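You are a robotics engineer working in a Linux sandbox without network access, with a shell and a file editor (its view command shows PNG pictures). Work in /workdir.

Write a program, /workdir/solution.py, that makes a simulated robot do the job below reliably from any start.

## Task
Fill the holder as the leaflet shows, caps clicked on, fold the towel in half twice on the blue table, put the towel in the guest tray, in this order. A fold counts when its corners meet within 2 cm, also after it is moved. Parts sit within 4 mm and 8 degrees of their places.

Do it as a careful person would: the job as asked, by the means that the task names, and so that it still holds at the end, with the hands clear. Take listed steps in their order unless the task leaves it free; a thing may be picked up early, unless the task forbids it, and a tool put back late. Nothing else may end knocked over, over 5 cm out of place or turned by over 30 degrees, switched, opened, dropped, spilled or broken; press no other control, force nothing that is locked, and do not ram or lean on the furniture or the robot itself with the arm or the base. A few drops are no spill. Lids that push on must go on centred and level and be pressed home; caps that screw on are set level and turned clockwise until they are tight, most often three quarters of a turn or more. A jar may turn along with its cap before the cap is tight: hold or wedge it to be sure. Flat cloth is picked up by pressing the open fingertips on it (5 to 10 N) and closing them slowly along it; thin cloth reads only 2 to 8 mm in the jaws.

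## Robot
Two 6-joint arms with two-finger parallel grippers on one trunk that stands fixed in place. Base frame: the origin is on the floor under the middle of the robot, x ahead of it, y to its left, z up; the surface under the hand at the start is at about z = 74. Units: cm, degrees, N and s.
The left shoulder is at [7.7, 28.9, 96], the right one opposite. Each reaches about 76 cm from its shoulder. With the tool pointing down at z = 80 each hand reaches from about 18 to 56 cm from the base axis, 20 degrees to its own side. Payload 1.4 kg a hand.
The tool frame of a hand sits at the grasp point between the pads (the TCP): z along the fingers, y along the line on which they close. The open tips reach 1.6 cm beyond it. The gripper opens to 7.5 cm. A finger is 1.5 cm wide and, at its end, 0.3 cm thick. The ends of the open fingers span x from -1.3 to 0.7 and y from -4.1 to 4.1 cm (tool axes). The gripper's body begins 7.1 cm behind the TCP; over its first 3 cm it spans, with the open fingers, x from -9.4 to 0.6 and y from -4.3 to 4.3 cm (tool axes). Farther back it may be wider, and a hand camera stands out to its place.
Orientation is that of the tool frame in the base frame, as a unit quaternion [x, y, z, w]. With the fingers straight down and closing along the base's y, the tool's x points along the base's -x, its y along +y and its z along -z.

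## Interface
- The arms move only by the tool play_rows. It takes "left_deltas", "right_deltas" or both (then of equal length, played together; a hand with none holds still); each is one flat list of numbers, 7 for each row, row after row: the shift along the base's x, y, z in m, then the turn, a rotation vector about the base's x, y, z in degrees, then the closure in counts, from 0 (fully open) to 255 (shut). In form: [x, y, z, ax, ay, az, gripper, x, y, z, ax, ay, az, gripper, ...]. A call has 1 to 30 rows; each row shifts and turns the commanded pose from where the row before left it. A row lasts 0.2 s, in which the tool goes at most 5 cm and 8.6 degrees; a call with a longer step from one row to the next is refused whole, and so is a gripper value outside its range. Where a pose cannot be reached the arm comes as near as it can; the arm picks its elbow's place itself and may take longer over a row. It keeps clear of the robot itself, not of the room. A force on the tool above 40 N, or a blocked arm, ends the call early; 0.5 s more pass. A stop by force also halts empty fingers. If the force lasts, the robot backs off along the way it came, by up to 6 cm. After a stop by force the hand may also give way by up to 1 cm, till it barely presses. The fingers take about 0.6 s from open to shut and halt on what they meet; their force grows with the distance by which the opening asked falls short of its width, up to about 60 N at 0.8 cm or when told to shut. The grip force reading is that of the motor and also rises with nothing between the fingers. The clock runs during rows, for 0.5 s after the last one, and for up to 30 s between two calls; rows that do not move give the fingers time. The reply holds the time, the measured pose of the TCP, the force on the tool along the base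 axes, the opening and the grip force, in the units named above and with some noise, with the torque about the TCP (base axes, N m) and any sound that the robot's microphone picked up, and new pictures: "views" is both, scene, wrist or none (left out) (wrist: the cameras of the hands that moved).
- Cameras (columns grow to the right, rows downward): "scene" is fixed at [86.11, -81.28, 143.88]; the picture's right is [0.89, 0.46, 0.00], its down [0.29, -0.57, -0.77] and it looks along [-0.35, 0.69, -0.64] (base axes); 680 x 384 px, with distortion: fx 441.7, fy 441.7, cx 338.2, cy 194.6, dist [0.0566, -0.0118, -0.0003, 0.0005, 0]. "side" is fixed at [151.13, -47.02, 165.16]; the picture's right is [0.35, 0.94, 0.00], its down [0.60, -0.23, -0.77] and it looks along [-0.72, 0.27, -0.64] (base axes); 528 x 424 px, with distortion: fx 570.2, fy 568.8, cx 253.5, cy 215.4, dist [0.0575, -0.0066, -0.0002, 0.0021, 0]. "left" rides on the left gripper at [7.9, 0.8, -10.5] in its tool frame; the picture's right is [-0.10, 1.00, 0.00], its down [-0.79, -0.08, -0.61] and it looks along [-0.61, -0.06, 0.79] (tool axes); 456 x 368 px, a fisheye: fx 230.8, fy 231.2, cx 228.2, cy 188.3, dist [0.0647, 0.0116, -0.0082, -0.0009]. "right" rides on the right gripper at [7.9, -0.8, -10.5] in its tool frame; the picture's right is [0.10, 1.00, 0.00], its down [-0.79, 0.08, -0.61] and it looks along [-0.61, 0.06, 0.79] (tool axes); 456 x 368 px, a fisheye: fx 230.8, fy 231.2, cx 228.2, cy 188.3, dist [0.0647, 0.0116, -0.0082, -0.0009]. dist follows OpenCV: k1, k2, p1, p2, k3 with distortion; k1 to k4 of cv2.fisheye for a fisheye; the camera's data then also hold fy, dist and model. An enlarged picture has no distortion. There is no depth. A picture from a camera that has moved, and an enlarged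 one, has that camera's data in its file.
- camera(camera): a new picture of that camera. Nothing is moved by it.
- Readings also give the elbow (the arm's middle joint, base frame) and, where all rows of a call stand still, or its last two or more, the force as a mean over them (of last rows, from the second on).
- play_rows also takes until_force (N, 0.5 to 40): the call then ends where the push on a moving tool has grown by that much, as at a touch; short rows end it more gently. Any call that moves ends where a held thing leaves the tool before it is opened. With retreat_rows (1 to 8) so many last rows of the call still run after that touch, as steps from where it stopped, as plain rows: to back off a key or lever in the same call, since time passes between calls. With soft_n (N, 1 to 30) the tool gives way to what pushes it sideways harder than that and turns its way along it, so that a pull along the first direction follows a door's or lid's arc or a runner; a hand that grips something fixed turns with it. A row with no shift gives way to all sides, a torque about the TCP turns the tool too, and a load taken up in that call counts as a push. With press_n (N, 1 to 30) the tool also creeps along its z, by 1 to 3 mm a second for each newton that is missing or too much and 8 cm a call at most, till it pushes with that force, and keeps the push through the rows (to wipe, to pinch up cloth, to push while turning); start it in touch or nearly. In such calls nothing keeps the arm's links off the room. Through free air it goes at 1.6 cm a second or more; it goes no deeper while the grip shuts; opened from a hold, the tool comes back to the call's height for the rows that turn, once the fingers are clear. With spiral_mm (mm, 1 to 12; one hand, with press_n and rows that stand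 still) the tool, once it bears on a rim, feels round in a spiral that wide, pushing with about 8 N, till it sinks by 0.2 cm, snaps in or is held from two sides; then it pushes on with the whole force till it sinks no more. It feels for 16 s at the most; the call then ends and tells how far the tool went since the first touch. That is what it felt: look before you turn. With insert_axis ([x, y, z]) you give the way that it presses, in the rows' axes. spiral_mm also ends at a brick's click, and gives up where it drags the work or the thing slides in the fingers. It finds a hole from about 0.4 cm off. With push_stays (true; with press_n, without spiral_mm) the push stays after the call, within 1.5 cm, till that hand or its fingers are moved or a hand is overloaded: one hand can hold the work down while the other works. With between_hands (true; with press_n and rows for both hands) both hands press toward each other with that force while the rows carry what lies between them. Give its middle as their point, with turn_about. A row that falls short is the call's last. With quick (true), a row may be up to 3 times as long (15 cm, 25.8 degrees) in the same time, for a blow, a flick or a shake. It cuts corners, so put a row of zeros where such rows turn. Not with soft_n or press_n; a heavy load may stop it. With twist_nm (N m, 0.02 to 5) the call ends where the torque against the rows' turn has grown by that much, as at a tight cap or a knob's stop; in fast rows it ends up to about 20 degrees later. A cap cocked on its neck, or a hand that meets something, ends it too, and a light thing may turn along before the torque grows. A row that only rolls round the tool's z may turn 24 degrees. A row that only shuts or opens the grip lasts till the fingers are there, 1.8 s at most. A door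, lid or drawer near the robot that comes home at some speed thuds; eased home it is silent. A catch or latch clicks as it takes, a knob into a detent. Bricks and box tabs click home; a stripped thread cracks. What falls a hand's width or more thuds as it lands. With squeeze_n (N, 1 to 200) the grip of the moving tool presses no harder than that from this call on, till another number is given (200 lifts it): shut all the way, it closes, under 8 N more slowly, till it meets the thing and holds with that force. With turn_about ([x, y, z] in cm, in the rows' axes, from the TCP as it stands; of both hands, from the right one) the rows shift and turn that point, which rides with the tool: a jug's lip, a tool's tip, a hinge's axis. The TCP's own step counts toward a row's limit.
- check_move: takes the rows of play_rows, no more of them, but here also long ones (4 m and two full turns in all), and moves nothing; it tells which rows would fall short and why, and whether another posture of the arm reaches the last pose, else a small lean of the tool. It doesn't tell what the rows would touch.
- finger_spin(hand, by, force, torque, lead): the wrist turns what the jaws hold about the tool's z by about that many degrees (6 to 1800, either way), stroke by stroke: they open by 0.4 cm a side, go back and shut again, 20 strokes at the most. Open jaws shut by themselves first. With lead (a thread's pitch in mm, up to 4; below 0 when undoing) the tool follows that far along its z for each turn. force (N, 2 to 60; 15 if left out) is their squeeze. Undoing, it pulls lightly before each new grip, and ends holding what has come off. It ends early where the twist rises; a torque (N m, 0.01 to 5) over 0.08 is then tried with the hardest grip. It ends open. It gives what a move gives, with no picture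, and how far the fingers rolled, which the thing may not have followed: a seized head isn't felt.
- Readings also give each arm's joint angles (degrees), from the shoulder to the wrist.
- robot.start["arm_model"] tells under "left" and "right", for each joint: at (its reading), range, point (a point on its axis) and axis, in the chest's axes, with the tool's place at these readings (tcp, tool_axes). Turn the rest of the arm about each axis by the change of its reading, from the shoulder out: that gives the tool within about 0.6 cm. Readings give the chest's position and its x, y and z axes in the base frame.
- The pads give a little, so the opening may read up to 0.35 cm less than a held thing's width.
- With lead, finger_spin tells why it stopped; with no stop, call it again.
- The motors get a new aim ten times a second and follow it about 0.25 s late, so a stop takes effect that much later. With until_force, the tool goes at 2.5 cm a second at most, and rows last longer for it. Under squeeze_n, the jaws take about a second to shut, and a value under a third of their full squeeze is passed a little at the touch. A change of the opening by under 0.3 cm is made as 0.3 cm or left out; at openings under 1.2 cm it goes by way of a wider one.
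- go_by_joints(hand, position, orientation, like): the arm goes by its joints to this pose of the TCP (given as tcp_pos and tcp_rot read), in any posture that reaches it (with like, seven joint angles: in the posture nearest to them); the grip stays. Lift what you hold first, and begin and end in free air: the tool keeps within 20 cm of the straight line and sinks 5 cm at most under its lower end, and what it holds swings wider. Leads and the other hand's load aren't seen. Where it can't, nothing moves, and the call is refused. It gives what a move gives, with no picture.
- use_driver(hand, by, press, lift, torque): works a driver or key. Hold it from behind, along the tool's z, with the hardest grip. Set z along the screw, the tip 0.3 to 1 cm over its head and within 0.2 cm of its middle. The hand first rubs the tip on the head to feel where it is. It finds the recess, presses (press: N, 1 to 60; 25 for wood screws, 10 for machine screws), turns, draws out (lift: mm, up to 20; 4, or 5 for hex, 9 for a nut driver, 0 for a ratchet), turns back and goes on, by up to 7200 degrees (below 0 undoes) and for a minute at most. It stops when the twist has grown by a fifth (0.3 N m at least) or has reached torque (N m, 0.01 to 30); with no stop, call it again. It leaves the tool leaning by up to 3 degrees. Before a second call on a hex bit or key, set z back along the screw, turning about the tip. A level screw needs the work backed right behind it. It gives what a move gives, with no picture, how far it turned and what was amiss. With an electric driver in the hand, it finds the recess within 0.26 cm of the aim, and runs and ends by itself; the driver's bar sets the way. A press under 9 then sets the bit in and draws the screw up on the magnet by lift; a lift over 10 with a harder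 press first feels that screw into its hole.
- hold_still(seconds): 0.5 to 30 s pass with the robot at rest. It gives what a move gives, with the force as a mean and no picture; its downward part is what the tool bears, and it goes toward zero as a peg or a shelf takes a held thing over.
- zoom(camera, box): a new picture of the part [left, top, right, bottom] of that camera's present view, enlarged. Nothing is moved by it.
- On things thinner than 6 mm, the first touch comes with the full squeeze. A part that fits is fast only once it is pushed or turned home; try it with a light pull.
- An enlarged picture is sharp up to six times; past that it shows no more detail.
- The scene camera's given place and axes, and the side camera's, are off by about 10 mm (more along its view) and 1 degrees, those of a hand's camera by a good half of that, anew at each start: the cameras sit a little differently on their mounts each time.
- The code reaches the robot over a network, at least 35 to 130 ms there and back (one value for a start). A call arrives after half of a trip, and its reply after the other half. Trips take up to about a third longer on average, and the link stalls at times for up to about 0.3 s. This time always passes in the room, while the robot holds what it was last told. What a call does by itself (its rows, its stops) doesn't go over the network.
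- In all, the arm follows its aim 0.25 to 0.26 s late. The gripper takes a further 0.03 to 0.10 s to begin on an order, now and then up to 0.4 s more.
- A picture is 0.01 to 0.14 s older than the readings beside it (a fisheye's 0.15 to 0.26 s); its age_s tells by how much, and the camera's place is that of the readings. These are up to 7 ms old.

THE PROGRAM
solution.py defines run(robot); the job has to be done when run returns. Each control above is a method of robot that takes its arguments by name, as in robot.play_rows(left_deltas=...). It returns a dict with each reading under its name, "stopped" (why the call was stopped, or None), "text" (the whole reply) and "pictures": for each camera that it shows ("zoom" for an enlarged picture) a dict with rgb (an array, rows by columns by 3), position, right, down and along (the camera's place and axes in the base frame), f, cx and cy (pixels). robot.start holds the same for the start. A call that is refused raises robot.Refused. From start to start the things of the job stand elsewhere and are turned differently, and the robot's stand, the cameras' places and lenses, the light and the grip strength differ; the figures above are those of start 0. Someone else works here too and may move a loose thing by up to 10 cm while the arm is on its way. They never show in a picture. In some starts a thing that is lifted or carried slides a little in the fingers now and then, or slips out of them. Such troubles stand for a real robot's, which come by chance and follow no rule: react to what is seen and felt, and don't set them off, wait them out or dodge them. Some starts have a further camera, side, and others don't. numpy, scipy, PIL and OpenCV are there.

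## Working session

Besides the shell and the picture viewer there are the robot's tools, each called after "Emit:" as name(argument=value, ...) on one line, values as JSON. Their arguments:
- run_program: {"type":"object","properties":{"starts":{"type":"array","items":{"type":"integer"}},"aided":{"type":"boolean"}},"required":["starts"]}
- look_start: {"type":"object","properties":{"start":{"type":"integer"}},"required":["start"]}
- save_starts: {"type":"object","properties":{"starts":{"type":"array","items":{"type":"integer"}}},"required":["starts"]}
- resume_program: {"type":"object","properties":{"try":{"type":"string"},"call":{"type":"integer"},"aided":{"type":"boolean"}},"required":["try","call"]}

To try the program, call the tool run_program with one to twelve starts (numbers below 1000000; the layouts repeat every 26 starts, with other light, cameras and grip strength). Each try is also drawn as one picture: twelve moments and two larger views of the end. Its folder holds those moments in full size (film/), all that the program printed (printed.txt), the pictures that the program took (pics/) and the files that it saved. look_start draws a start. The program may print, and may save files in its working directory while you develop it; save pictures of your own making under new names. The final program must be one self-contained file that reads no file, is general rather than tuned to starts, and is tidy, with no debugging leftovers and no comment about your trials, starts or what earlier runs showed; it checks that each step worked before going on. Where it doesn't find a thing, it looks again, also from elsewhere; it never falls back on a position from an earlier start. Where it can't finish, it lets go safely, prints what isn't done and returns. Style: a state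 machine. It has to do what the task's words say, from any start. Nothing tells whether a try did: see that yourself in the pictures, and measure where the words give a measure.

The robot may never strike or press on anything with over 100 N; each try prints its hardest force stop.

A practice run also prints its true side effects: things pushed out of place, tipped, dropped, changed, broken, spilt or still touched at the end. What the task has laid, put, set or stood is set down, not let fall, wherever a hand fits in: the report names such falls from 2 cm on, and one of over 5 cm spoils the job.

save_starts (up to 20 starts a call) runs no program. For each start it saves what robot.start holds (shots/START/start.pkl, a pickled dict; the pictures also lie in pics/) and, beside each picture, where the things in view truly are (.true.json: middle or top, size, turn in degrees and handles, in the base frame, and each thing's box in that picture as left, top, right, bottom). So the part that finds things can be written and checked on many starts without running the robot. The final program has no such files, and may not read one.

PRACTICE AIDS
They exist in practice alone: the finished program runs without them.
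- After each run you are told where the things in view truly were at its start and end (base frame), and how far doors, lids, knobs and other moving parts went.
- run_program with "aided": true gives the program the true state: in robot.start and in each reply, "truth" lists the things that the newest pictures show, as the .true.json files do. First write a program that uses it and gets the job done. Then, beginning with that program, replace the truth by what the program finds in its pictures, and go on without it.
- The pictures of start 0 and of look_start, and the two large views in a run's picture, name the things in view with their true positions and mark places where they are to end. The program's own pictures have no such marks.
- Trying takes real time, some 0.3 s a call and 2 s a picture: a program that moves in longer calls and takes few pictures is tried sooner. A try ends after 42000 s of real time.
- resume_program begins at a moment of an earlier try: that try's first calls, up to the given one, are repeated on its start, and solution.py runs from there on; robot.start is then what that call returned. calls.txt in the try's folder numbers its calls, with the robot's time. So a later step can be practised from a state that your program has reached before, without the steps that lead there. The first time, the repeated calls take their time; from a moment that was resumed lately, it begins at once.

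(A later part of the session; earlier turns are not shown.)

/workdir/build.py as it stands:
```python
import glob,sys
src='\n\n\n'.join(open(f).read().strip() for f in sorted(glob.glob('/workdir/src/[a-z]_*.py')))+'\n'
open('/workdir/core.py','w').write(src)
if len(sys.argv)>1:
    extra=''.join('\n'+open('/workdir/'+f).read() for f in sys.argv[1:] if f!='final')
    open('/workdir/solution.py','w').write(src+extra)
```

```bash
cd /workdir && cat src/i_folding.py
```

```text
# ---------------------------------------------------------------------------------------------
# Handling the towel
# ---------------------------------------------------------------------------------------------

# How far the upper corners are set back from the lower ones, along and outward, at the end that stays and at the flap.
SETBACKS = np.array([(-0.1, -0.35), (0.6, -1.1)])
FLIP_LEAN = 10
RETRY_LEANS = (0, 4, -4, 8)


def nip_of(arm):
    return place(arm.pose @ shift(NIP))


def pinching(arm):
    return arm.load is None and arm.closure > 250


def holds_cloth(arm):
    return pinching(arm) and arm.gap > 0.01 and arm.reading('finger_force') > 1.5


def check_hold(arms):
    if not all(map(holds_cloth, arms)):
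        raise Trouble('the towel has slipped from the fingers')


def fine_way(arm, poses):
    """The fingertips' way, as read, in straight legs on which the wrist's joints turn evenly and so keep to their ranges."""
    def quartered(points):
        return np.r_[np.concatenate(np.linspace(points[:-1], points[1:], 4, endpoint=False, axis=1)), points[-1:]]

    way = arm.linkage.tool(quartered(np.r_[[arm.linkage.solve(arm.command)[0]], arm.aim_for(np.array(poses))]))
    way = np.r_[[arm.command], way[1:]] @ shift(NIP)
    way[:, :3, 3] = quartered(place(way[::4]))
    return way


def sweep(paths, speed=3.0, held=True):
    """Leads the fingertips of one hand or both through their poses, in step."""
    ways = {arm: fine_way(arm, poses) for arm, poses in paths.items()}
    steps = np.array([difference(way[:-1], way[1:]) for way in ways.values()])
    time = np.r_[0, np.cumsum(np.maximum(norm(steps[..., :3]) / speed, norm(steps[..., 3:]) / 7).max(0) + 1e-6)]
    moments = np.interp(eased(int(np.ceil(1.32 * time[-1]))) * time[-1], time, np.arange(len(time)))
    legs = np.minimum(moments.astype(int), len(time) - 2)
    rows = {arm: arm.rows(np.concatenate([between(way[leg], way[leg + 1], [moment - leg]) for leg, moment in zip(legs, moments)])
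                          @ shift(-NIP)) for arm, way in ways.items()}
    reply = next(iter(paths)).link.play(rows)
    if reply['stopped']:
        raise Trouble(f'the hands stopped: {reply["stopped"]}')
    if held:
        check_hold(paths)


def note_lag(arms):
    """The lag that friction has left will be much the same after a further move in the same direction."""
    for arm in arms:
        arm.lag = (arm.linkage.solve(arm.command)[0] - arm.reach(arm.pose)[0]).clip(-2 * PLAY, 2 * PLAY)


def sight_corner(arm, corner, layers, reach=2.5):
    """Looks where a corner lies. If the picture of the strip ends short of it, the opposite corner tells."""
    view = arm.look()
    seen = corner.fitted([view], layers, reach)
    if layers == 2 and view.label_at(carry(seen.pose, [-0.5, 0, 1])) == UNSEEN:
        seen = corner.opposite().fitted([view], layers, reach).opposite()
    if seen.score < FLAT - 0.15:
        raise Trouble('a corner of the towel does not lie as it did')
    return seen


class Pinch:
    """A hand that takes the hem beside a corner. It looks from the first pose and pinches in the stance of the second."""

    def __init__(self, arm, grip, corner, poses, facing=0):
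        self.arm, self.grip, self.corner, self.facing, self.outlook = arm, grip, corner, facing, poses[0]
        self.stance = inverse(corner.hem(facing).frames(grip.start)[1]) @ poses[1]
        self.planned_heading, self.poses, self.stray = corner.heading, None, None

    def aim(self):
        self.corner = sight_corner(self.arm, self.corner, self.grip.layers)

    def leeways(self, poses):
        """What a pinch leaves to spare: in the joints' ranges, and beside the bottles."""
        angles, slack = self.arm.reach(np.r_[poses, raised(poses[:1], 4)])
        centres, radii = self.arm.balls(angles, self.grip.opening)
        return slack.min(), (self.arm.scene.things_gap(centres) - radii).min() - 0.3

    def hover(self):
        """Brings the open fingertips just over the hem. After a miss the hand leans a little otherwise."""
        arm, grip = self.arm, self.grip
        arm.rise()
        arm.travel(self.outlook, grip.opening)
        self.aim()
        rows = grip.outer_finger + (0, 0, 0, RETRY_LEANS[arm.misses % 4], 0)
        hems = [Corner(shift(self.corner.point) @ turn(2, heading), self.corner.side).hem(self.facing)
                for heading in (self.corner.heading, self.planned_heading)]
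        ways = [np.c_[rows[:, :3], np.minimum(rows[:, 3], grip.lean + more)] for more in (15, 7, 0)]
        choices = [hem.frames(way) @ shift(np.outer(grip.gaps / 2, [0, -hem.side, 0])) @ turn(1, tilt) @ self.stance
                   for tilt in (0, -7, 7) for hem in hems for way in ways]
        self.poses = max(choices, key=lambda poses: min(0.5, *self.leeways(poses)))
        if self.leeways(self.poses)[1] < -0.3:
            raise Trouble('the towel lies too close to the bottles')
        arm.line(raised(self.poses[0], 4))
        arm.approach(raised(self.poses[0], 1.8))

    def pressing(self):
        """The rows that set the fingertips down and press, and those that close them slowly."""
        arm, grip = self.arm, self.grip
        touch = arm.bearing(self.poses[0], NIP, 0)
        poses = np.array([arm.bearing(pose, NIP, grip.press) for pose in self.poses])
        down = np.r_[between(arm.command, touch, [0, 0.4, 0.75, 1]), between(touch, poses[0], [0, 0.5, 1])]
        return arm.rows(down), arm.rows(np.r_[poses, poses[[-1, -1]]], np.r_[grip.gaps[1:], 0, 0])

    def note_stray(self):
        """How far along the hem and outward the fingertips have come down beside their aim."""
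        hem = self.corner.hem(self.facing)
        along, outward, _ = (nip_of(self.arm) - carry(self.poses[0], NIP)) @ hem.pose[:3, :3]
        self.stray = np.array([along, hem.side * outward, 0, 0, 0])


class TipPinch(Pinch):
    """A hand that takes the tip at which a course begins; after a miss it tries farther in, or for the top layer lower down."""

    def __init__(self, course, footprint):
        super().__init__(course.arm, course.grip, course.hem, course.poses()[[2, 0]])
        self.footprint = footprint

    def aim(self):
        if self.poses is None:
            if not self.footprint.still_there(self.arm.look()):
                raise Trouble('the towel has been moved')
        elif self.grip is TOP_GRIP:
            self.corner = Corner(raised(self.corner.pose, -0.6), self.corner.side)
        else:
            self.corner = self.corner.moved(0, -0.7)


def take_hold(*pinches):
    link = pinches[0].arm.link
    for _ in range(3):
        for pinch in sorted(pinches, key=lambda pinch: pinch.arm.parked):
            pinch.hover()
        arms = [pinch.arm for pinch in pinches]
        down, closing = zip(*(pinch.pressing() for pinch in pinches))
        if link.play(dict(zip(arms, down)), squeeze_n=200)['stopped']:
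            raise Trouble('the fingers have met something on their way down')
        for pinch in pinches:
            pinch.note_stray()
        if link.play(dict(zip(arms, closing)))['stopped']:
            link.play({arm: [[0, 0, 0, 0, 0, 0, 255]] for arm in arms})
        for arm, pinch in zip(arms, pinches):
            arm.misses = 0 if holds_cloth(arm) and arm.gap > pinch.grip.bulk else arm.misses + 1
        pinches = [pinch for pinch in pinches if pinch.arm.misses]
        if not pinches:
            return
        for pinch in pinches:
            pinch.arm.grip(1.5)
    raise Trouble('the fingers have missed the towel')


def release(arms, opening=3.0, ways_out=None):
    """Opens slowly, so that the hem unbends, draws the fingers out from under it and goes up."""
    for _ in range(3):
        rows = {arm: np.c_[np.zeros((6, 6)), np.linspace(arm.closure, closure_for(opening), 7)[1:]] for arm in arms}
        if not arms[0].link.play(rows)['stopped']:
            break
    if ways_out:
        sweep(dict(zip(arms, ways_out)), 1.0, held=False)
    for arm in arms:
        arm.rise(1.5)


def stretch(arms):
    """Draws the hands apart till the towel is taut between them, and eases off. Gives their distance."""
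    left, right = arms
    way = unit((nip_of(left) - nip_of(right)) * (1, 1, 0))

    def widen(by):
        left.link.play({arm: [np.r_[way * by / 400 * arm.linkage.side, 0, 0, 0, 255]] * 2 for arm in arms})
        check_hold(arms)
        return norm(nip_of(left) - nip_of(right))

    spans = [0, widen(1.5)]
    while spans[-1] - spans[-2] > 0.8 and spans[-1] < DIAGONAL - 3:
        spans.append(widen(1.5))
    return spans[-1] - 0.3


def spread_out(courses, footprint, site, depth):
    take_hold(*(TipPinch(course, footprint) for course in courses))
    sweep({course.arm: course.poses()[1:] for course in courses})
    lay_out(courses, site, depth)


def lay_out(holds, site, depth):
    """Draws the towel taut as it hangs at the end of these courses, and lays it out away from the robot."""
    arms = [hold.arm for hold in holds]
    courses = plan_laying(holds, site, depth, stretch(arms))
    sweep({course.arm: course.poses()[:1] for course in courses})
    sweep({course.arm: course.poses()[1:] for course in courses}, 2.5)
    release(arms)


def shake_out(course, footprint):
    """Lets the towel hang from one hand, which untangles it, and lays it down at full length."""
    arm, poses = course.arm, course.poses()
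    arm.other.park()
    take_hold(TipPinch(course, footprint))
    sweep({arm: poses[1:7]}, 4)
    sweep({arm: poses[7:]})
    release([arm])


def fold_lengthwise(courses, corners, site, flap_side, least):
    """Hangs the towel from the ends of a long edge, lays half of it down and sets these corners on the lower ones.

    The upper half will run on the inside of the second fold, so it is set back a little from the flap's end.
    Gives the middle of the strip's open side; if the lower edge does not come to lie flat, the towel is left hanging.
    """
    arms = [course.arm for course in courses]
    pinches = [Pinch(course.arm, HEM_GRIP, corner, course.poses(), course.facing) for course, corner in zip(courses, corners)]
    take_hold(*pinches)
    sweep({course.arm: course.poses()[2:len(PEEL) + 1] for course in courses})
    lower = Corner.pair(site, LONG + 0.6)

    def follow(rows, speed, setbacks=SETBACKS):
        ends = [corner.moved(*setback) for corner, setback in zip(lower, setbacks[::-flap_side])]
        sweep({course.arm: hem_course(course.arm, course.facing, (end, rows + pinch.stray)).poses(course.costs.argmin())
               for course, pinch, end in zip(courses, pinches, ends)}, speed)

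    follow(FIRST_FOLD[:-4], 2, 0 * SETBACKS)
    for look in range(4):
        seen = [corner.fitted([arm.look()], 1, 4 if look else 6, 20) for arm, corner in zip(arms, lower)]
        length = norm(seen[0].point - seen[1].point)
        hung_short = not look and carry(inverse(site), place(edge_between(*seen)))[0] > 3
        if min(corner.score for corner in seen) < least or abs(length - LONG) > 1.5 or hung_short:
            follow(FIRST_FOLD[[-7, -9, 0]], 2)
            return None
        expected, lower = lower, Corner.pair(edge_between(*seen), length)
        if look and max(norm(corner.point - before.point) for corner, before in zip(lower, expected)) < 1:
            break
        follow(FIRST_FOLD[[-4]], 1.5, 0 * SETBACKS)
    follow(FIRST_FOLD[-3:-1], 1.5)
    note_lag(arms)
    follow(FIRST_FOLD[-1:], 1)
    release(arms)
    return edge_between(*lower)


def fold_across(arms, flap, end):
    """Flips one end of the strip onto the other. The pinch drags the strip, so half way the hand looks where that end lies."""
    course = cheapest(Course.along(arm, STRIP_GRIP.opening, (flap, SECOND_FOLD)) for arm in arms)
    arm, pinch = course.arm, Pinch(course.arm, STRIP_GRIP, flap, course.poses())
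    arm.other.park()
    take_hold(pinch)

    def arc_to(corner):
        arc, landing = SECOND_FOLD[2:], Corner(corner.pose, flap.side).moved(-0.3, LONG)
        from_flap, to_end = pinch.corner.frames(arc), landing.frames(arc + pinch.stray * (1, -1, 0, 0, 0))
        shares = np.linspace(0, 1.1, len(arc)).clip(0, 1)
        frames = np.concatenate([between(a, b, [share]) for a, b, share in zip(from_flap, to_end, shares)])
        way = Course(arm, frames @ turn(0, flap.side * FLIP_LEAN * shares), arc[:, 4], 3, leans=flap.side * LEANS[2:])
        return way.poses(course.costs.argmin())

    end = end.moved(0, -2.3)
    sweep({arm: arc_to(end)[:7]}, 2.5)
    arm.catch_up()
    end = sight_corner(arm, end, 2, 4)
    poses = arc_to(end)
    sweep({arm: poses[7:-2]}, 2)
    note_lag([arm])
    sweep({arm: poses[-2:-1]}, 1.5)
    release([arm], 3.0, [poses[-1:]])


def take_stack(arms, corner):
    """Lifts the folded towel by the end with its corners. Gives the arm and its stance."""
    courses = [Course.along(arm, STACK_GRIP.opening, (corner, LIFT_STACK)) for arm in arms]
    costs = np.array([course.costs + Berth(course.arm, corner.side).costs for course in courses])
    index, stance = np.unravel_index(costs.argmin(), costs.shape)
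    if np.isinf(costs.min()):
        raise Trouble('no arm reaches from the towel to the tray')
    arm, poses = arms[index], courses[index].poses(stance)
    arm.other.park()
    take_hold(Pinch(arm, STACK_GRIP, corner, poses))
    sweep({arm: poses[2:]})
    arm.catch_up()
    return arm, stance


def lay_stack(arm, side, stance):
    """Swings the hanging stack over the tray and lays it in. Gives the heading of its short edges."""
    scene = arm.scene
    for _ in range(3):
        poses, corner = Berth(arm, side).plan(stance)
        sweep({arm: swing_to(arm, poses[0])})
        if not scene.tray_moved([arm.look()] + fixed_views(arm.link, scene)):
            break
    sweep({arm: poses[1:-1]}, 2)
    release([arm], 3.0, [poses[-1:]])
    return corner.heading


def put_down(arms):
    """Brings whatever the hands still hold well over the table, lowers it as far as there is room, and lets go of it."""
    paths = {}
    for arm in arms:
        height = max(0, (load_foot(arm)[2] if arm.load else nip_of(arm)[2] - 3) - TABLE_Z)
        inward = np.clip(17 - arm.scene.inset(nip_of(arm)), 0, 2 * height) * arm.scene.table[:3, 1]
        paths[arm] = [arm.pose]
        for step in (inward * (arm.load is None), -height * UP):
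            way = shift(np.linspace(0, step, 24)) @ paths[arm][-1]
            paths[arm].append(way[np.argmin(np.r_[np.isfinite(effort(arm, way[1:], 3.5)), False])])
    try:
        sweep(paths, held=False)
    finally:
        for arm in arms:
            arm.load = None
        release(arms, 4.2)
```

```bash
cd /workdir && sed -i 's/SETBACKS = np.array(\[(-0.1, -0.35), (0.6, -1.1)\])/SETBACKS = np.array([(-0.35, -0.35), (0.45, -1.1)])/' src/i_folding.py && python build.py final && python lint.py; diff solution.py solution_151.py; ls FILM 2>/dev/null; cat cd.py; cat ends151.txt | head -3; python cd.py < ends151.txt; python cd.py < ends148.txt
```

```text
unused []
long [] 47
2674c2674
< SETBACKS = np.array([(-0.35, -0.35), (0.45, -1.1)])
---
> SETBACKS = np.array([(-0.1, -0.35), (0.6, -1.1)])
import numpy as np,sys
np.set_printoptions(precision=1,suppress=True,legacy='1.25')
R=[]
for l in sys.stdin:
    s,r=l.split(' ',1); m,c,yaw=eval(r); c=np.array(c); D=lambda i,j:round(float(np.hypot(*(c[i]-c[j])[:2])),2)
    x=np.array([np.cos(np.radians(yaw)),np.sin(np.radians(yaw))]); y=np.array([-x[1],x[0]]); v=np.array(m[:2])-c[:,:2].mean(0)
    A=np.c_[x*np.sign(v@x),-y*np.sign(v@y)]; d=c[:,2].argmax(); o=[d^1,3-(d^1),3-d,d]; q=(c[o,:2]-c[o[0],:2])@A; R.append(q[1:].ravel())
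    print(s,'L%d'%(int(s)%26),'adj',max(D(0,3),D(1,2),D(0,1),D(2,3)),'diag',max(D(0,2),D(1,3)),'b c d',*q[1:],'z',c[o,2]-74,'a from middle',(c[o[0],:2]-m[:2])@A)
print(np.mean(R,0),np.std(R,0))
444 [45.5,-10.1,75.7],[[37.1, -3.5, 76.6], [36.2, -3.8, 74.8], [35.8, -3.7, 75.6], [35.7, -3.7, 76.1]],-93
445 [45.9,-39.3,75.9],[[40.7, -29.6, 76.2], [40.7, -30.0, 78.1], [40.1, -29.7, 77.9], [39.7, -29.8, 77.4]],-119
446 [65.5,9.0,75.9],[[54.6, 5.8, 75.1], [54.2, 6.6, 75.1], [54.1, 7.5, 76.9], [55.1, 6.3, 74.8]],-51
444 L2 adj 1.41 diag 1.32 b c d [-0.1  0.4] [-0.1  0.5] [-0.3 -0.9] z [0.8 1.6 2.1 2.6] a from middle [-5.8  9.6]
445 L3 adj 1.02 diag 1.02 b c d [0.7 0.8] [0.4 0.5] [ 0.3 -0.2] z [2.2 3.4 3.9 4.1] a from middle [-6.   9.3]
446 L4 adj 1.56 diag 1.77 b c d [0.1 0.7] [-0.8  0.5] [-1.6  0. ] z [0.8 1.1 1.1 2.9] a from middle [-4.4  9.8]
447 L5 adj 1.22 diag 1.3 b c d [0.5 0.8] [0.4 0.7] [ 0.3 -0.5] z [0.8 1.2 1.9 3.1] a from middle [-6.4  9.2]
448 L6 adj 1.56 diag 1.21 b c d [1.4 0.8] [0.5 0.8] [0.2 0.6] z [0.9 1.4 1.8 2.7] a from middle [-6.3  9. ]
449 L7 adj 1.71 diag 1.72 b c d [-0.8  0.2] [0.  1.7] [-0.6  0.3] z [1.1 2.9 3.1 4. ] a from middle [-6.   8.2]
450 L8 adj 1.48 diag 1.28 b c d [0.2 1. ] [0.4 1.2] [-0.3 -0.1] z [0.8 1.3 1.8 2.7] a from middle [-4.7  9.8]
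451 L9 adj 2.33 diag 2.21 b c d [0.8 0.8] [-0.2  2.2] [0.1 2.3] z [0.8 1.  1.5 3.6] a from middle [-5.7  8.2]
452 L10 adj 1.3 diag 1.3 b c d [0.6 0.3] [1.2 0.5] [ 0.3 -0.4] z [1.2 3.4 3.8 3.9] a from middle [-6.   9.4]
453 L11 adj 2.24 diag 1.55 b c d [1.6 1.5] [0.6 1.4] [1.1 1.2] z [0.8 0.8 2.  2.7] a from middle [-6.   8.8]
454 L12 adj 1.72 diag 1.14 b c d [-0.2  0. ] [0.1 0.5] [-0.9 -0.9] z [0.8 1.4 2.2 3.1] a from middle [-5.3 10. ]
455 L13 adj 1.14 diag 1.36 b c d [0.7 0.9] [1.2 0.7] [ 1.  -0.2] z [0.9 1.1 1.7 2.7] a from middle [-5.8  9.7]
[ 0.5  0.7  0.3  0.9 -0.   0.1] [0.6 0.4 0.5 0.6 0.7 0.9]
432 L16 adj 0.94 diag 0.86 b c d [-0.2  0.9] [-0.1  0.7] [-0.4  0.1] z [1.1 1.9 3.  3.7] a from middle [-5.4  8.7]
433 L17 adj 1.34 diag 1.26 b c d [0.4 0.9] [0.6 0.8] [-0.3 -0.1] z [0.8 1.  2.1 2.3] a from middle [-4.9  9.8]
434 L18 adj 1.3 diag 1.2 b c d [0.3 0.4] [0.5 0.4] [-0.1 -0.7] z [0.8 1.8 2.7 2.9] a from middle [-6.8  9.1]
435 L19 adj 0.91 diag 1.2 b c d [0.4 0.8] [0.9 0.8] [0.9 0. ] z [0.8 1.2 1.8 2.8] a from middle [-6.9  9. ]
436 L20 adj 1.12 diag 1.35 b c d [-0.4  0.1] [0.3 0. ] [ 0.2 -1.1] z [0.8 1.4 2.  3.1] a from middle [-5.2 10.3]
437 L21 adj 0.85 diag 1.12 b c d [0.3 0.6] [0.8 0.3] [ 0.5 -0.5] z [0.8 1.2 2.  2.6] a from middle [-6.1  9.8]
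439 L23 adj 1.1 diag 0.94 b c d [0.4 1. ] [0.7 0.6] [0.5 0.2] z [0.8 1.1 2.1 2.7] a from middle [-6.2  9.2]
440 L24 adj 1.43 diag 1.12 b c d [0.  0.3] [-0.2  0.7] [-0.3 -0.8] z [0.8 1.3 1.9 2.6] a from middle [-6.5  9.1]
441 L25 adj 1.14 diag 1.68 b c d [0.8 0.8] [ 0.2 -0.1] [ 0.4 -0.8] z [0.8 1.1 2.1 2.8] a from middle [-6.3  9.6]
442 L0 adj 1.0 diag 1.14 b c d [0.2 0.6] [0.3 0.4] [-0.1 -0.5] z [0.8 1.3 2.3 2.6] a from middle [-4.5 10.3]
443 L1 adj 1.28 diag 1.44 b c d [0.3 1. ] [1. 1.] [ 0.4 -0.1] z [0.8 1.  1.7 3. ] a from middle [-6.4  9.2]
[ 0.2  0.7  0.5  0.5  0.2 -0.4] [0.3 0.3 0.4 0.3 0.4 0.4]
```

Emit:
run_program(starts=[456,457,458,459,460,461,462,463,464,465,466,467])

```text
start 456: the program ran to its end; ended at 1179 s after 621 calls; force stops 0; side effects: none; picture: runs/152_start456/film.png
truly, at the start (base frame, cm): mini shampoo bottle middle [27.7, 39.6, 77.6], turned -158.0 degrees; mini hair oil bottle middle [48.3, 37.6, 77.6], turned -18.0 degrees; mini body wash bottle middle [41.7, 7.4, 77.6], turned -41.0 degrees; mini lotion bottle middle [32.0, 12.6, 77.6], turned -174.0 degrees; talc shaker middle [25.2, 16.3, 77.3], turned -10.0 degrees; bottle cap middle [46.6, 18.0, 74.8], turned 155.0 degrees; bottle cap middle [34.0, 34.0, 74.8], turned 42.0 degrees; bottle cap middle [55.6, 29.2, 74.8], turned -54.0 degrees; bottle cap middle [44.5, 12.4, 74.8], turned 121.0 degrees; towel middle [55.9, -8.3, 76.6], its own corners [[47.1, -3.5, 74.3], [54.9, -13.5, 74.3], [64.2, -21.2, 75.6], [52.9, 2.6, 74.3]], 24% lying open; blue table top [64.3, 12.0, 74.0], turned -45.0 degrees; tray top [74.2, -25.5, 74.5], turned -43.0 degrees; bottle holder middle [63.3, 11.0, 75.2], turned -45.0 degrees
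truly, at the end (base frame, cm): mini shampoo bottle middle [55.2, 18.9, 78.4], turned 120.0 degrees; mini hair oil bottle middle [59.3, 15.0, 78.4], turned -43.0 degrees; mini body wash bottle middle [63.2, 11.0, 78.4], turned -27.0 degrees; mini lotion bottle middle [67.3, 6.9, 78.4], turned -145.0 degrees; talc shaker middle [71.4, 3.0, 78.1], turned 63.0 degrees; bottle cap middle [55.2, 18.9, 81.9], turned 94.0 degrees; bottle cap middle [63.2, 11.0, 81.9], turned 0.0 degrees; bottle cap middle [67.3, 6.9, 81.9], turned -75.0 degrees; bottle cap middle [59.3, 15.0, 81.9], turned 130.0 degrees; towel middle [72.6, -26.6, 75.7], its own corners [[61.4, -30.0, 75.3], [61.6, -29.3, 75.0], [62.2, -28.1, 74.8], [61.9, -29.6, 76.6]], 26% lying open; blue table top [64.3, 12.0, 74.0], turned -45.0 degrees; tray top [74.2, -25.5, 74.5], turned -43.0 degrees
Setback in pick: the cap is not as it was seen before.
Done: the holder is filled and the folded towel lies in the tray.

start 457: the program ran to its end; ended at 684 s after 400 calls; force stops 0; side effects: none; picture: runs/152_start457/film.png
truly, at the start (base frame, cm): mini shampoo bottle middle [31.3, 43.8, 77.6], turned -105.0 degrees; mini hair oil bottle middle [42.3, 14.3, 77.6], turned 137.0 degrees; mini body wash bottle middle [40.9, 28.9, 77.6], turned -115.0 degrees; mini lotion bottle middle [41.5, 38.5, 77.6], turned 151.0 degrees; talc shaker middle [27.2, 3.1, 77.3], turned -128.0 degrees; bottle cap middle [22.5, 15.8, 74.8], turned -12.0 degrees; bottle cap middle [24.1, 36.1, 74.8], turned 29.0 degrees; bottle cap middle [28.5, 22.2, 74.8], turned 178.0 degrees; bottle cap middle [37.4, 18.2, 74.8], turned -105.0 degrees; towel middle [50.1, -5.7, 76.2], its own corners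 [[42.2, -0.4, 74.3], [50.7, -11.1, 74.3], [51.4, -14.2, 77.0], [46.1, 6.0, 74.4]], 23% lying open; blue table top [57.3, 12.0, 74.0], turned -45.0 degrees; tray top [72.4, -21.5, 74.5], turned -36.0 degrees; bottle holder middle [56.2, 11.0, 75.2], turned -45.0 degrees; leaflet middle [73.4, 21.3, 87.3], turned -52.0 degrees
truly, at the end (base frame, cm): mini shampoo bottle middle [48.5, 18.9, 78.4], turned -179.0 degrees; mini hair oil bottle middle [52.1, 14.9, 78.4], turned 97.0 degrees; mini body wash bottle middle [56.2, 10.9, 78.4], turned -133.0 degrees; mini lotion bottle middle [60.4, 7.0, 78.4], turned 110.0 degrees; talc shaker middle [64.3, 3.0, 78.1], turned -87.0 degrees; bottle cap middle [48.5, 18.9, 81.9], turned 15.0 degrees; bottle cap middle [52.1, 14.9, 81.9], turned -68.0 degrees; bottle cap middle [56.2, 10.9, 81.9], turned -154.0 degrees; bottle cap middle [60.4, 7.0, 81.9], turned -107.0 degrees; towel middle [71.2, -21.9, 75.9], its own corners [[61.0, -27.3, 75.0], [60.9, -27.5, 75.5], [61.3, -26.2, 77.1], [61.6, -26.6, 74.8]], 25% lying open; blue table top [57.3, 12.0, 74.0], turned -45.0 degrees; tray top [72.4, -21.5, 74.5], turned -36.0 degrees
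Done: the holder is filled and the folded towel lies in the tray.

start 458: the program ran to its end; ended at 1448 s after 697 calls; force stops 0; side effects: none; picture: runs/152_start458/film.png
truly, at the start (base frame, cm): mini shampoo bottle middle [36.3, -7.2, 77.6], turned 46.0 degrees; mini hair oil bottle middle [21.5, 8.5, 77.6], turned 44.0 degrees; mini body wash bottle middle [27.3, 11.8, 77.6], turned -112.0 degrees; mini lotion bottle middle [49.8, 18.4, 77.6], turned -54.0 degrees; talc shaker middle [50.9, 29.9, 77.3], turned 132.0 degrees; bottle cap middle [42.7, 35.5, 74.8], turned 35.0 degrees; bottle cap middle [31.3, 40.8, 74.8], turned 17.0 degrees; bottle cap middle [30.2, 0.8, 74.8], turned -6.0 degrees; bottle cap middle [50.4, 7.9, 74.8], turned -76.0 degrees; towel middle [57.3, -15.8, 76.4], its own corners [[51.0, -8.3, 74.3], [56.1, -20.8, 74.3], [56.6, -24.3, 78.3], [57.0, -3.5, 74.5]], 23% lying open; blue table top [64.3, 4.9, 74.0], turned -45.0 degrees; tray top [76.8, -30.0, 74.5], turned -45.0 degrees; bottle holder middle [63.3, 3.9, 75.2], turned -45.0 degrees
truly, at the end (base frame, cm): mini shampoo bottle middle [55.2, 11.8, 78.4], turned 77.0 degrees; mini hair oil bottle middle [59.3, 8.0, 78.4], turned 150.0 degrees; mini body wash bottle middle [63.1, 3.9, 78.4], turned -37.0 degrees; mini lotion bottle middle [67.1, 0.0, 78.4], turned -67.0 degrees; talc shaker middle [71.4, -4.0, 78.1], turned 93.0 degrees; bottle cap middle [67.1, 0.0, 81.9], turned 0.0 degrees; bottle cap middle [59.3, 8.0, 81.9], turned -44.0 degrees; bottle cap middle [63.1, 3.9, 81.9], turned 19.0 degrees; bottle cap middle [55.2, 11.8, 81.9], turned -129.0 degrees; towel middle [74.0, -29.9, 75.9], its own corners [[63.0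, -34.0, 74.8], [63.6, -33.4, 77.2], [63.9, -34.5, 76.6], [63.6, -34.4, 75.5]], 25% lying open; blue table top [64.3, 4.9, 74.0], turned -45.0 degrees; tray top [76.8, -30.0, 74.5], turned -45.0 degrees
Setback in put: the cap does not snap onto the lotion.
Setback in spread_out: the towel has slipped from the fingers.
Setback in shake_out: the towel has slipped from the fingers.
Setback in shake_out: the fingers have missed the towel.
Setback in shake_out: the hands stopped: stopped in row 14 (right hand): the held thing left the tool; the commanded pose is now the measured one.
Setback in spread_out: the hands stopped: stopped in row 18 (left hand): the held thing left the tool; the commanded pose is now the measured one.
Done: the holder is filled and the folded towel lies in the tray.

start 459: the program ran to its end; ended at 642 s after 387 calls; force stops 0; side effects: none; picture: runs/152_start459/film.png
truly, at the start (base frame, cm): mini shampoo bottle middle [45.6, 26.2, 77.6], turned 104.0 degrees; mini hair oil bottle middle [33.6, 12.4, 77.6], turned 99.0 degrees; mini body wash bottle middle [39.8, 14.4, 77.6], turned 143.0 degrees; mini lotion bottle middle [29.6, 17.2, 77.6], turned 110.0 degrees; talc shaker middle [31.3, -4.7, 77.3], turned -177.0 degrees; bottle cap middle [44.2, 32.6, 74.8], turned -167.0 degrees; bottle cap middle [28.1, 2.0, 74.8], turned -37.0 degrees; bottle cap middle [22.1, 14.7, 74.8], turned -79.0 degrees; bottle cap middle [33.8, 32.1, 74.8], turned -70.0 degrees; towel middle [45.2, -6.6, 76.3], its own corners [[36.7, -0.6, 74.3], [45.4, -11.9, 74.3], [47.1, -16.8, 75.6], [41.1, 5.1, 74.3]], 23% lying open; blue table top [57.3, 12.0, 74.0], turned -45.0 degrees; tray top [72.6, -26.6, 74.5], turned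 -19.0 degrees; bottle holder middle [56.2, 11.0, 75.2], turned -45.0 degrees; leaflet middle [65.1, 33.0, 87.3], turned -51.0 degrees
truly, at the end (base frame, cm): mini shampoo bottle middle [48.2, 18.9, 78.4], turned 94.0 degrees; mini hair oil bottle middle [52.2, 15.0, 78.4], turned 97.0 degrees; mini body wash bottle middle [56.2, 11.0, 78.4], turned 132.0 degrees; mini lotion bottle middle [60.1, 7.1, 78.4], turned 141.0 degrees; talc shaker middle [64.1, 3.2, 78.1], turned -148.0 degrees; bottle cap middle [60.1, 7.1, 81.9], turned 167.0 degrees; bottle cap middle [52.2, 15.0, 81.9], turned -18.0 degrees; bottle cap middle [48.2, 18.9, 81.9], turned -54.0 degrees; bottle cap middle [56.2, 11.0, 81.9], turned -95.0 degrees; towel middle [72.0, -25.9, 76.0], its own corners [[64.2, -31.2, 74.8], [64.0, -33.3, 78.2], [63.9, -33.6, 77.7], [63.3, -33.5, 76.4]], 26% lying open; blue table top [57.3, 12.0, 74.0], turned -45.0 degrees; tray top [72.6, -26.6, 74.5], turned -19.0 degrees
Setback in put: the left arm stopped: stopped in row 4 (left hand): the held thing left the tool; the commanded pose is now the measured one.
Done: the holder is filled and the folded towel lies in the tray.

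start 460: the program ran to its end; ended at 2471 s after 1179 calls; force stops 0; side effects: none; picture: runs/152_start460/film.png
truly, at the start (base frame, cm): mini shampoo bottle middle [40.0, 35.9, 77.6], turned -53.0 degrees; mini hair oil bottle middle [18.2, 33.6, 77.6], turned 150.0 degrees; mini body wash bottle middle [32.5, 33.8, 77.6], turned -35.0 degrees; mini lotion bottle middle [32.7, 43.8, 77.6], turned 28.0 degrees; talc shaker middle [23.7, 18.9, 77.3], turned 108.0 degrees; bottle cap middle [54.5, 48.9, 74.8], turned -144.0 degrees; bottle cap middle [35.9, 27.9, 74.8], turned -83.0 degrees; bottle cap middle [43.9, 27.7, 74.8], turned 75.0 degrees; bottle cap middle [29.4, 20.6, 74.8], turned -170.0 degrees; towel middle [34.2, -0.6, 76.3], its own corners [[34.0, 9.2, 74.3], [30.2, -4.1, 74.3], [30.7, -13.4, 77.0], [42.0, 9.0, 74.3]], 22% lying open; blue table top [49.0, 8.0, 74.0], turned -90.0 degrees; tray top [36.7, -27.9, 74.5], turned -117.0 degrees; guest tray middle [36.7, -27.9, 75.4], turned -117.0 degrees; bottle holder middle [47.5, 8.0, 75.2], turned -90.0 degrees; leaflet middle [68.3, 17.6, 87.3], turned -81.0 degrees
truly, at the end (base frame, cm): mini shampoo bottle middle [47.5, 19.1, 78.4], turned -81.0 degrees; mini hair oil bottle middle [47.4, 13.6, 78.4], turned -120.0 degrees; mini body wash bottle middle [47.6, 8.1, 78.4], turned -131.0 degrees; mini lotion bottle middle [47.4, 2.5, 78.4], turned -63.0 degrees; talc shaker middle [47.5, -3.3, 78.1], turned 55.0 degrees; bottle cap middle [47.5, 19.1, 81.9], turned -180.0 degrees; bottle cap middle [47.4, 2.5, 81.9], turned -113.0 degrees; bottle cap middle [47.6, 8.1, 81.9], turned 50.0 degrees; bottle cap middle [47.4, 13.6, 81.9], turned -155.0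 degrees; towel middle [37.5, -28.2, 75.7], its own corners [[41.8, -38.6, 76.1], [42.0, -37.3, 74.8], [42.6, -38.2, 75.2], [43.7, -38.3, 75.3]], 27% lying open; blue table top [49.0, 8.0, 74.0], turned -90.0 degrees; tray top [36.7, -27.9, 74.5], turned -117.0 degrees; guest tray middle [36.7, -27.9, 75.4], turned -117.0 degrees
Setback in shake_out: the hands stopped: stopped in row 3 (left hand): the held thing left the tool; the commanded pose is now the measured one.
Setback in shake_out: the hands stopped: stopped in row 25 (left hand): the held thing left the tool; the commanded pose is now the measured one.
Setback in shake_out: the hands stopped: stopped in row 4 (left hand): the held thing left the tool; the commanded pose is now the measured one.
Done: the holder is filled and the folded towel lies in the tray.

start 461: the program ran to its end; ended at 567 s after 389 calls; force stops 0; side effects: gs cap0 on the floor; picture: runs/152_start461/film.png
truly, at the start (base frame, cm): mini shampoo bottle middle [38.2, 21.0, 77.6], turned 176.0 degrees; mini hair oil bottle middle [31.7, 27.9, 77.6], turned 53.0 degrees; mini body wash bottle middle [38.9, 13.8, 77.6], turned 165.0 degrees; mini lotion bottle middle [45.4, 1.2, 77.6], turned 135.0 degrees; talc shaker middle [25.4, 0.7, 77.3], turned -65.0 degrees; bottle cap middle [44.9, 38.9, 74.8], turned -68.0 degrees; bottle cap middle [53.7, 31.5, 74.8], turned -56.0 degrees; bottle cap middle [39.9, 4.5, 74.8], turned -173.0 degrees; bottle cap middle [48.1, 17.1, 74.8], turned 27.0 degrees; towel middle [36.4, -15.8, 76.4], its own corners [[36.6, -6.3, 74.3], [31.8, -19.5, 74.3], [31.2, -15.9, 79.2], [45.1, -7.5, 74.3]], 21% lying open; blue table top [54.0, -7.0, 74.0], turned -90.0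 degrees; tray top [39.1, -34.6, 74.5], turned -94.0 degrees; bottle holder middle [52.5, -7.0, 75.2], turned -90.0 degrees; guest tray middle [39.1, -34.6, 75.4], turned -94.0 degrees
truly, at the end (base frame, cm): mini shampoo bottle middle [52.5, 4.1, 78.4], turned 148.0 degrees; mini hair oil bottle middle [52.5, -1.5, 78.4], turned 39.0 degrees; mini body wash bottle middle [52.4, -6.9, 78.4], turned -174.0 degrees; mini lotion bottle middle [52.4, -12.7, 78.4], turned 177.0 degrees; talc shaker middle [52.5, -18.3, 78.1], turned -106.0 degrees; bottle cap middle [52.5, -1.5, 81.9], turned -92.0 degrees; bottle cap middle [52.4, -12.7, 81.9], turned 161.0 degrees; bottle cap middle [52.4, -6.9, 81.9], turned 6.0 degrees; towel middle [37.2, 10.8, 76.1], its own corners [[40.6, 6.9, 79.1], [41.5, 23.3, 74.4], [34.3, 15.6, 74.3], [43.9, 13.8, 74.3]], 27% lying open; blue table top [54.0, -7.0, 74.0], turned -90.0 degrees; tray top [39.1, -34.6, 74.5], turned -94.0 degrees; guest tray middle [39.1, -34.6, 75.4], turned -94.0 degrees
Setback in put: the left arm stopped: stopped in row 7 (left hand): the held thing left the tool; the commanded pose is now the measured one.
Setback in pick: the cap is not as it was seen before.
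Setback in pick: the cap is not as it was seen before.
Setback in put: the left arm stopped: stopped in row 3 (left hand): the held thing left the tool; the commanded pose is now the measured one.
Not done: the shampoo has no cap on.
Not done: the towel does not lie neatly folded in the tray.

start 462: the program ran to its end; ended at 677 s after 381 calls; force stops 0; side effects: none; picture: runs/152_start462/film.png
truly, at the start (base frame, cm): mini shampoo bottle middle [59.1, 41.6, 77.6], turned 65.0 degrees; mini hair oil bottle middle [55.9, 30.6, 77.6], turned 135.0 degrees; mini body wash bottle middle [59.1, 17.7, 77.6], turned 123.0 degrees; mini lotion bottle middle [32.5, 9.7, 77.6], turned -116.0 degrees; talc shaker middle [50.0, 23.0, 77.3], turned -6.0 degrees; bottle cap middle [40.1, 33.2, 74.8], turned 152.0 degrees; bottle cap middle [48.7, 10.3, 74.8], turned -142.0 degrees; bottle cap middle [39.1, 13.4, 74.8], turned -148.0 degrees; bottle cap middle [45.5, 39.3, 74.8], turned 54.0 degrees; towel middle [34.5, -8.2, 76.4], its own corners [[36.9, 1.5, 74.3], [29.3, -9.7, 74.3], [27.1, -12.3, 78.8], [44.4, -0.4, 74.5]], 23% lying open; blue table top [59.0, -2.0, 74.0], turned -90.0 degrees; tray top [56.4, -43.2, 74.5], turned -105.0 degrees; bottle holder middle [57.5, -2.0, 75.2], turned -90.0 degrees
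truly, at the end (base frame, cm): mini shampoo bottle middle [57.6, 9.1, 78.4], turned 17.0 degrees; mini hair oil bottle middle [57.5, 3.6, 78.4], turned 91.0 degrees; mini body wash bottle middle [57.6, -2.0, 78.4], turned 105.0 degrees; mini lotion bottle middle [57.4, -7.5, 78.4], turned -113.0 degrees; talc shaker middle [57.6, -13.2, 78.1], turned -37.0 degrees; bottle cap middle [57.6, 9.1, 81.9], turned 125.0 degrees; bottle cap middle [57.6, -2.0, 81.9], turned -149.0 degrees; bottle cap middle [57.4, -7.5, 81.9], turned -177.0 degrees; bottle cap middle [57.5, 3.6, 81.9], turned 16.0 degrees; towel middle [56.6, -43.0, 75.7], its own corners [[48.2, -35.3, 75.9], [47.8, -35.1, 75.2], [48.6, -35.0, 74.8], [48.8, -35.4, 77.0]], 26% lying open; blue table top [59.0, -2.0, 74.0], turned -90.0 degrees; tray top [56.4, -43.2, 74.5], turned -105.0 degrees; guest tray middle [56.4, -43.2, 75.4], turned -105.0 degrees
Done: the holder is filled and the folded towel lies in the tray.

start 463: the program ran to its end; ended at 711 s after 412 calls; force stops 0; side effects: none; picture: runs/152_start463/film.png
truly, at the start (base frame, cm): mini shampoo bottle middle [65.0, 15.1, 77.6], turned 95.0 degrees; mini hair oil bottle middle [32.2, 14.4, 77.6], turned 63.0 degrees; mini body wash bottle middle [47.0, 11.3, 77.6], turned -71.0 degrees; mini lotion bottle middle [45.2, 27.6, 77.6], turned -152.0 degrees; talc shaker middle [35.9, 34.2, 77.3], turned 153.0 degrees; bottle cap middle [52.1, 12.8, 74.8], turned -72.0 degrees; bottle cap middle [64.8, 20.1, 74.8], turned 69.0 degrees; bottle cap middle [37.7, 18.8, 74.8], turned -171.0 degrees; bottle cap middle [25.1, 27.8, 74.8], turned 61.0 degrees; towel middle [32.5, -11.8, 76.3], its own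 corners [[35.4, -2.6, 74.3], [27.5, -13.0, 74.3], [22.8, -17.2, 77.1], [41.8, -3.4, 74.3]], 23% lying open; blue table top [54.0, -7.0, 74.0], turned -90.0 degrees; tray top [43.6, -44.2, 74.5], turned -92.0 degrees; bottle holder middle [52.5, -7.0, 75.2], turned -90.0 degrees; guest tray middle [43.6, -44.2, 75.4], turned -92.0 degrees; leaflet middle [71.4, -13.1, 87.3], turned -95.0 degrees
truly, at the end (base frame, cm): mini shampoo bottle middle [52.4, 4.3, 78.4], turned 65.0 degrees; mini hair oil bottle middle [52.5, -1.3, 78.4], turned -170.0 degrees; mini body wash bottle middle [52.4, -7.0, 78.4], turned -70.0 degrees; mini lotion bottle middle [52.5, -12.5, 78.4], turned 169.0 degrees; talc shaker middle [52.6, -18.3, 78.1], turned 123.0 degrees; bottle cap middle [52.5, -1.3, 81.9], turned -84.0 degrees; bottle cap middle [52.4, -7.0, 81.9], turned 41.0 degrees; bottle cap middle [52.5, -12.5, 81.9], turned 154.0 degrees; bottle cap middle [52.4, 4.3, 81.9], turned 101.0 degrees; towel middle [43.4, -44.1, 75.6], its own corners [[33.6, -37.8, 75.1], [33.5, -37.7, 75.7], [35.1, -37.3, 76.8], [34.5, -37.7, 74.8]], 27% lying open; blue table top [54.0, -7.0, 74.0], turned -90.0 degrees; tray top [43.6, -44.2, 74.5], turned -92.0 degrees; guest tray middle [43.6, -44.2, 75.4], turned -92.0 degrees
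Setback in put: the left arm stopped: stopped in row 7 (left hand): the held thing left the tool; the commanded pose is now the measured one.
Setback in spread_out: the towel lies too close to the bottles.
Done: the holder is filled and the folded towel lies in the tray.

start 464: the program ran to its end; ended at 800 s after 440 calls; force stops 0; side effects: none; picture: runs/152_start464/film.png
truly, at the start (base frame, cm): mini shampoo bottle middle [42.3, 26.1, 77.6], turned 59.0 degrees; mini hair oil bottle middle [43.4, 36.1, 77.6], turned 115.0 degrees; mini body wash bottle middle [31.2, 13.5, 77.6], turned -23.0 degrees; mini lotion bottle middle [35.2, 34.0, 77.6], turned 50.0 degrees; talc shaker middle [37.2, 17.2, 77.3], turned 14.0 degrees; bottle cap middle [22.3, 21.0, 74.8], turned -13.0 degrees; bottle cap middle [21.9, 36.5, 74.8], turned 140.0 degrees; bottle cap middle [20.2, 8.9, 74.8], turned 11.0 degrees; bottle cap middle [21.3, -0.1, 74.8], turned 116.0 degrees; towel middle [33.7, -10.0, 76.6], its own corners [[34.3, -0.1, 74.3], [28.2, -11.3, 74.3], [25.1, -14.5, 78.3], [42.1, -1.0, 74.3]], 23% lying open; blue table top [49.0, -2.0, 74.0], turned -90.0 degrees; tray top [44.0, -30.3, 74.5], turned -91.0 degrees; bottle holder middle [47.5, -2.0, 75.2], turned -90.0 degrees; guest tray middle [44.0, -30.3, 75.4], turned -91.0 degrees; leaflet middle [64.8, 5.8, 87.3], turned -93.0 degrees
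truly, at the end (base frame, cm): mini shampoo bottle middle [47.5, 9.2, 78.4], turned -21.0 degrees; mini hair oil bottle middle [47.5, 3.7, 78.4], turned 28.0 degrees; mini body wash bottle middle [47.7, -1.9, 78.4], turned -19.0 degrees; mini lotion bottle middle [47.5, -7.7, 78.4], turned -14.0 degrees; talc shaker middle [47.4, -13.2, 78.1], turned -17.0 degrees; bottle cap middle [47.7, -1.9, 81.9], turned 39.0 degrees; bottle cap middle [47.5, 3.7, 81.9], turned -169.0 degrees; bottle cap middle [47.5, 9.2, 81.9], turned 116.0 degrees; bottle cap middle [47.5, -7.7, 81.9], turned -173.0 degrees; towel middle [43.1, -30.0, 75.6], its own corners [[34.7, -23.1, 76.7], [34.1, -23.4, 74.8], [33.3, -23.7, 75.4], [33.4, -23.5, 76.1]], 27% lying open; blue table top [49.0, -2.0, 74.0], turned -90.0 degrees; tray top [44.0, -30.3, 74.5], turned -91.0 degrees; guest tray middle [44.0, -30.3, 75.4], turned -91.0 degrees
Setback in spread_out: the hands stopped: stopped in row 8 (right hand): the held thing left the tool; the commanded pose is now the measured one.
Done: the holder is filled and the folded towel lies in the tray.

start 465: the program ran to its end; ended at 663 s after 398 calls; force stops 1, the hardest at 40 N; side effects: none; picture: runs/152_start465/film.png
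truly, at the start (base frame, cm): mini shampoo bottle middle [32.4, 33.0, 77.6], turned 179.0 degrees; mini hair oil bottle middle [39.1, 36.2, 77.6], turned -83.0 degrees; mini body wash bottle middle [55.9, 29.2, 77.6], turned 79.0 degrees; mini lotion bottle middle [30.3, 14.0, 77.6], turned -5.0 degrees; talc shaker middle [49.4, 47.9, 77.3], turned -7.0 degrees; bottle cap middle [29.4, 45.1, 74.8], turned 132.0 degrees; bottle cap middle [61.4, 44.2, 74.8], turned -119.0 degrees; bottle cap middle [39.0, 21.9, 74.8], turned -24.0 degrees; bottle cap middle [48.2, 29.0, 74.8], turned 142.0 degrees; towel middle [36.0, 3.6, 76.3], its own corners [[34.2, 12.9, 74.3], [32.3, -0.4, 74.3], [30.6, -5.0, 76.2], [40.2, 15.9, 74.3]], 23% lying open; blue table top [59.0, 8.0, 74.0], turned -90.0 degrees; tray top [54.6, -32.6, 74.5], turned -109.0 degrees; bottle holder middle [57.5, 8.0, 75.2], turned -90.0 degrees
truly, at the end (base frame, cm): mini shampoo bottle middle [57.4, 19.2, 78.4], turned 112.0 degrees; mini hair oil bottle middle [57.5, 13.7, 78.4], turned -142.0 degrees; mini body wash bottle middle [57.4, 8.1, 78.4], turned 41.0 degrees; mini lotion bottle middle [57.6, 2.5, 78.4], turned 16.0 degrees; talc shaker middle [57.6, -3.2, 78.1], turned -63.0 degrees; bottle cap middle [57.5, 13.7, 81.9], turned 66.0 degrees; bottle cap middle [57.4, 19.2, 81.9], turned -145.0 degrees; bottle cap middle [57.6, 2.5, 81.9], turned -38.0 degrees; bottle cap middle [57.4, 8.1, 81.9], turned 121.0 degrees; towel middle [54.4, -32.8, 75.7], its own corners [[47.0, -25.3, 74.8], [46.9, -24.9, 76.6], [46.1, -24.2, 76.0], [45.9, -24.8, 75.0]], 27% lying open; blue table top [59.0, 8.0, 74.0], turned -90.0 degrees; tray top [54.6, -32.6, 74.5], turned -109.0 degrees
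Done: the holder is filled and the folded towel lies in the tray.

start 466: the program ran to its end; ended at 1472 s after 761 calls; force stops 0; side effects: none; picture: runs/152_start466/film.png
truly, at the start (base frame, cm): mini shampoo bottle middle [36.0, 27.1, 77.6], turned -161.0 degrees; mini hair oil bottle middle [55.2, 32.0, 77.6], turned 50.0 degrees; mini body wash bottle middle [47.2, 36.0, 77.6], turned -162.0 degrees; mini lotion bottle middle [24.9, 16.7, 77.6], turned 35.0 degrees; talc shaker middle [39.7, 17.7, 77.3], turned 35.0 degrees; bottle cap middle [28.6, 31.1, 74.8], turned 89.0 degrees; bottle cap middle [39.4, 36.9, 74.8], turned 35.0 degrees; bottle cap middle [33.8, 20.6, 74.8], turned -89.0 degrees; towel middle [34.3, 1.2, 76.4], its own corners [[33.6, 10.9, 74.3], [30.6, -2.7, 74.3], [28.6, -3.2, 76.9], [39.6, 12.1, 74.8]], 23% lying open; blue table top [49.0, -2.0, 74.0], turned -90.0 degrees; tray top [35.8, -34.6, 74.5], turned -117.0 degrees; bottle holder middle [47.5, -2.0, 75.2], turned -90.0 degrees; guest tray middle [35.8, -34.6, 75.4], turned -117.0 degrees
truly, at the end (base frame, cm): mini shampoo bottle middle [47.6, 9.3, 78.4], turned 118.0 degrees; mini hair oil bottle middle [47.4, 3.7, 78.4], turned -15.0 degrees; mini body wash bottle middle [47.5, -2.0, 78.4], turned 120.0 degrees; mini lotion bottle middle [47.6, -7.7, 78.4], turned 7.0 degrees; talc shaker middle [47.4, -13.3, 78.1], turned 2.0 degrees; bottle cap middle [47.4, 3.7, 81.9], turned 99.0 degrees; bottle cap middle [47.5, -2.0, 81.9], turned -15.0 degrees; bottle cap middle [47.6, 9.3, 81.9], turned 109.0 degrees; bottle cap middle [47.6, -7.7, 81.9], turned -113.0 degrees; towel middle [35.4, -34.6, 75.7], its own corners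 [[30.1, -25.1, 76.6], [29.5, -24.9, 74.8], [29.7, -24.8, 75.6], [28.4, -25.0, 76.0]], 27% lying open; blue table top [49.0, -2.0, 74.0], turned -90.0 degrees; tray top [35.8, -34.6, 74.5], turned -117.0 degrees; guest tray middle [35.8, -34.6, 75.4], turned -117.0 degrees
Setback in shake_out: the fingers have missed the towel.
Setback in spread_out: the towel has slipped from the fingers.
Done: the holder is filled and the folded towel lies in the tray.

start 467: the program ran to its end; ended at 703 s after 414 calls; force stops 0; side effects: none; picture: runs/152_start467/film.png
truly, at the start (base frame, cm): mini shampoo bottle middle [36.2, 20.1, 77.6], turned -33.0 degrees; mini hair oil bottle middle [47.7, 26.7, 77.6], turned 57.0 degrees; mini body wash bottle middle [26.4, 25.2, 77.6], turned -150.0 degrees; mini lotion bottle middle [28.4, 15.7, 77.6], turned -70.0 degrees; talc shaker middle [55.0, 20.3, 77.3], turned 86.0 degrees; bottle cap middle [37.8, 8.1, 74.8], turned 9.0 degrees; bottle cap middle [49.0, 12.7, 74.8], turned 6.0 degrees; bottle cap middle [65.1, 29.2, 74.8], turned 54.0 degrees; bottle cap middle [33.8, 14.3, 74.8], turned -67.0 degrees; towel middle [38.0, -12.3, 76.1], its own corners [[39.5, -3.6, 74.3], [33.2, -15.1, 74.3], [31.3, -15.2, 76.8], [48.3, -4.8, 74.5]], 24% lying open; blue table top [54.0, -7.0, 74.0], turned -90.0 degrees; tray top [43.2, -39.3, 74.5], turned -121.0 degrees; bottle holder middle [52.5, -7.0, 75.2], turned -90.0 degrees; guest tray middle [43.2, -39.3, 75.4], turned -121.0 degrees; leaflet middle [73.6, 2.7, 87.3], turned -99.0 degrees
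truly, at the end (base frame, cm): mini shampoo bottle middle [52.6, 4.2, 78.4], turned -59.0 degrees; mini hair oil bottle middle [52.5, -1.3, 78.4], turned 14.0 degrees; mini body wash bottle middle [52.4, -7.0, 78.4], turned -114.0 degrees; mini lotion bottle middle [52.4, -12.7, 78.4], turned -70.0 degrees; talc shaker middle [52.6, -18.2, 78.1], turned 37.0 degrees; bottle cap middle [52.4, -12.7, 81.9], turned -21.0 degrees; bottle cap middle [52.6, 4.2, 81.9], turned -23.0 degrees; bottle cap middle [52.5, -1.3, 81.9], turned 35.0 degrees; bottle cap middle [52.4, -7.0, 81.9], turned -99.0 degrees; towel middle [42.4, -39.3, 75.7], its own corners [[36.8, -29.0, 75.0], [37.1, -29.0, 75.8], [38.4, -29.1, 76.9], [37.8, -29.3, 74.8]], 27% lying open; blue table top [54.0, -7.0, 74.0], turned -90.0 degrees; tray top [43.2, -39.3, 74.5], turned -121.0 degrees; guest tray middle [43.2, -39.3, 75.4], turned -121.0 degrees
Setback in pick: the cap is not as it was seen before.
Done: the holder is filled and the folded towel lies in the tray.
```

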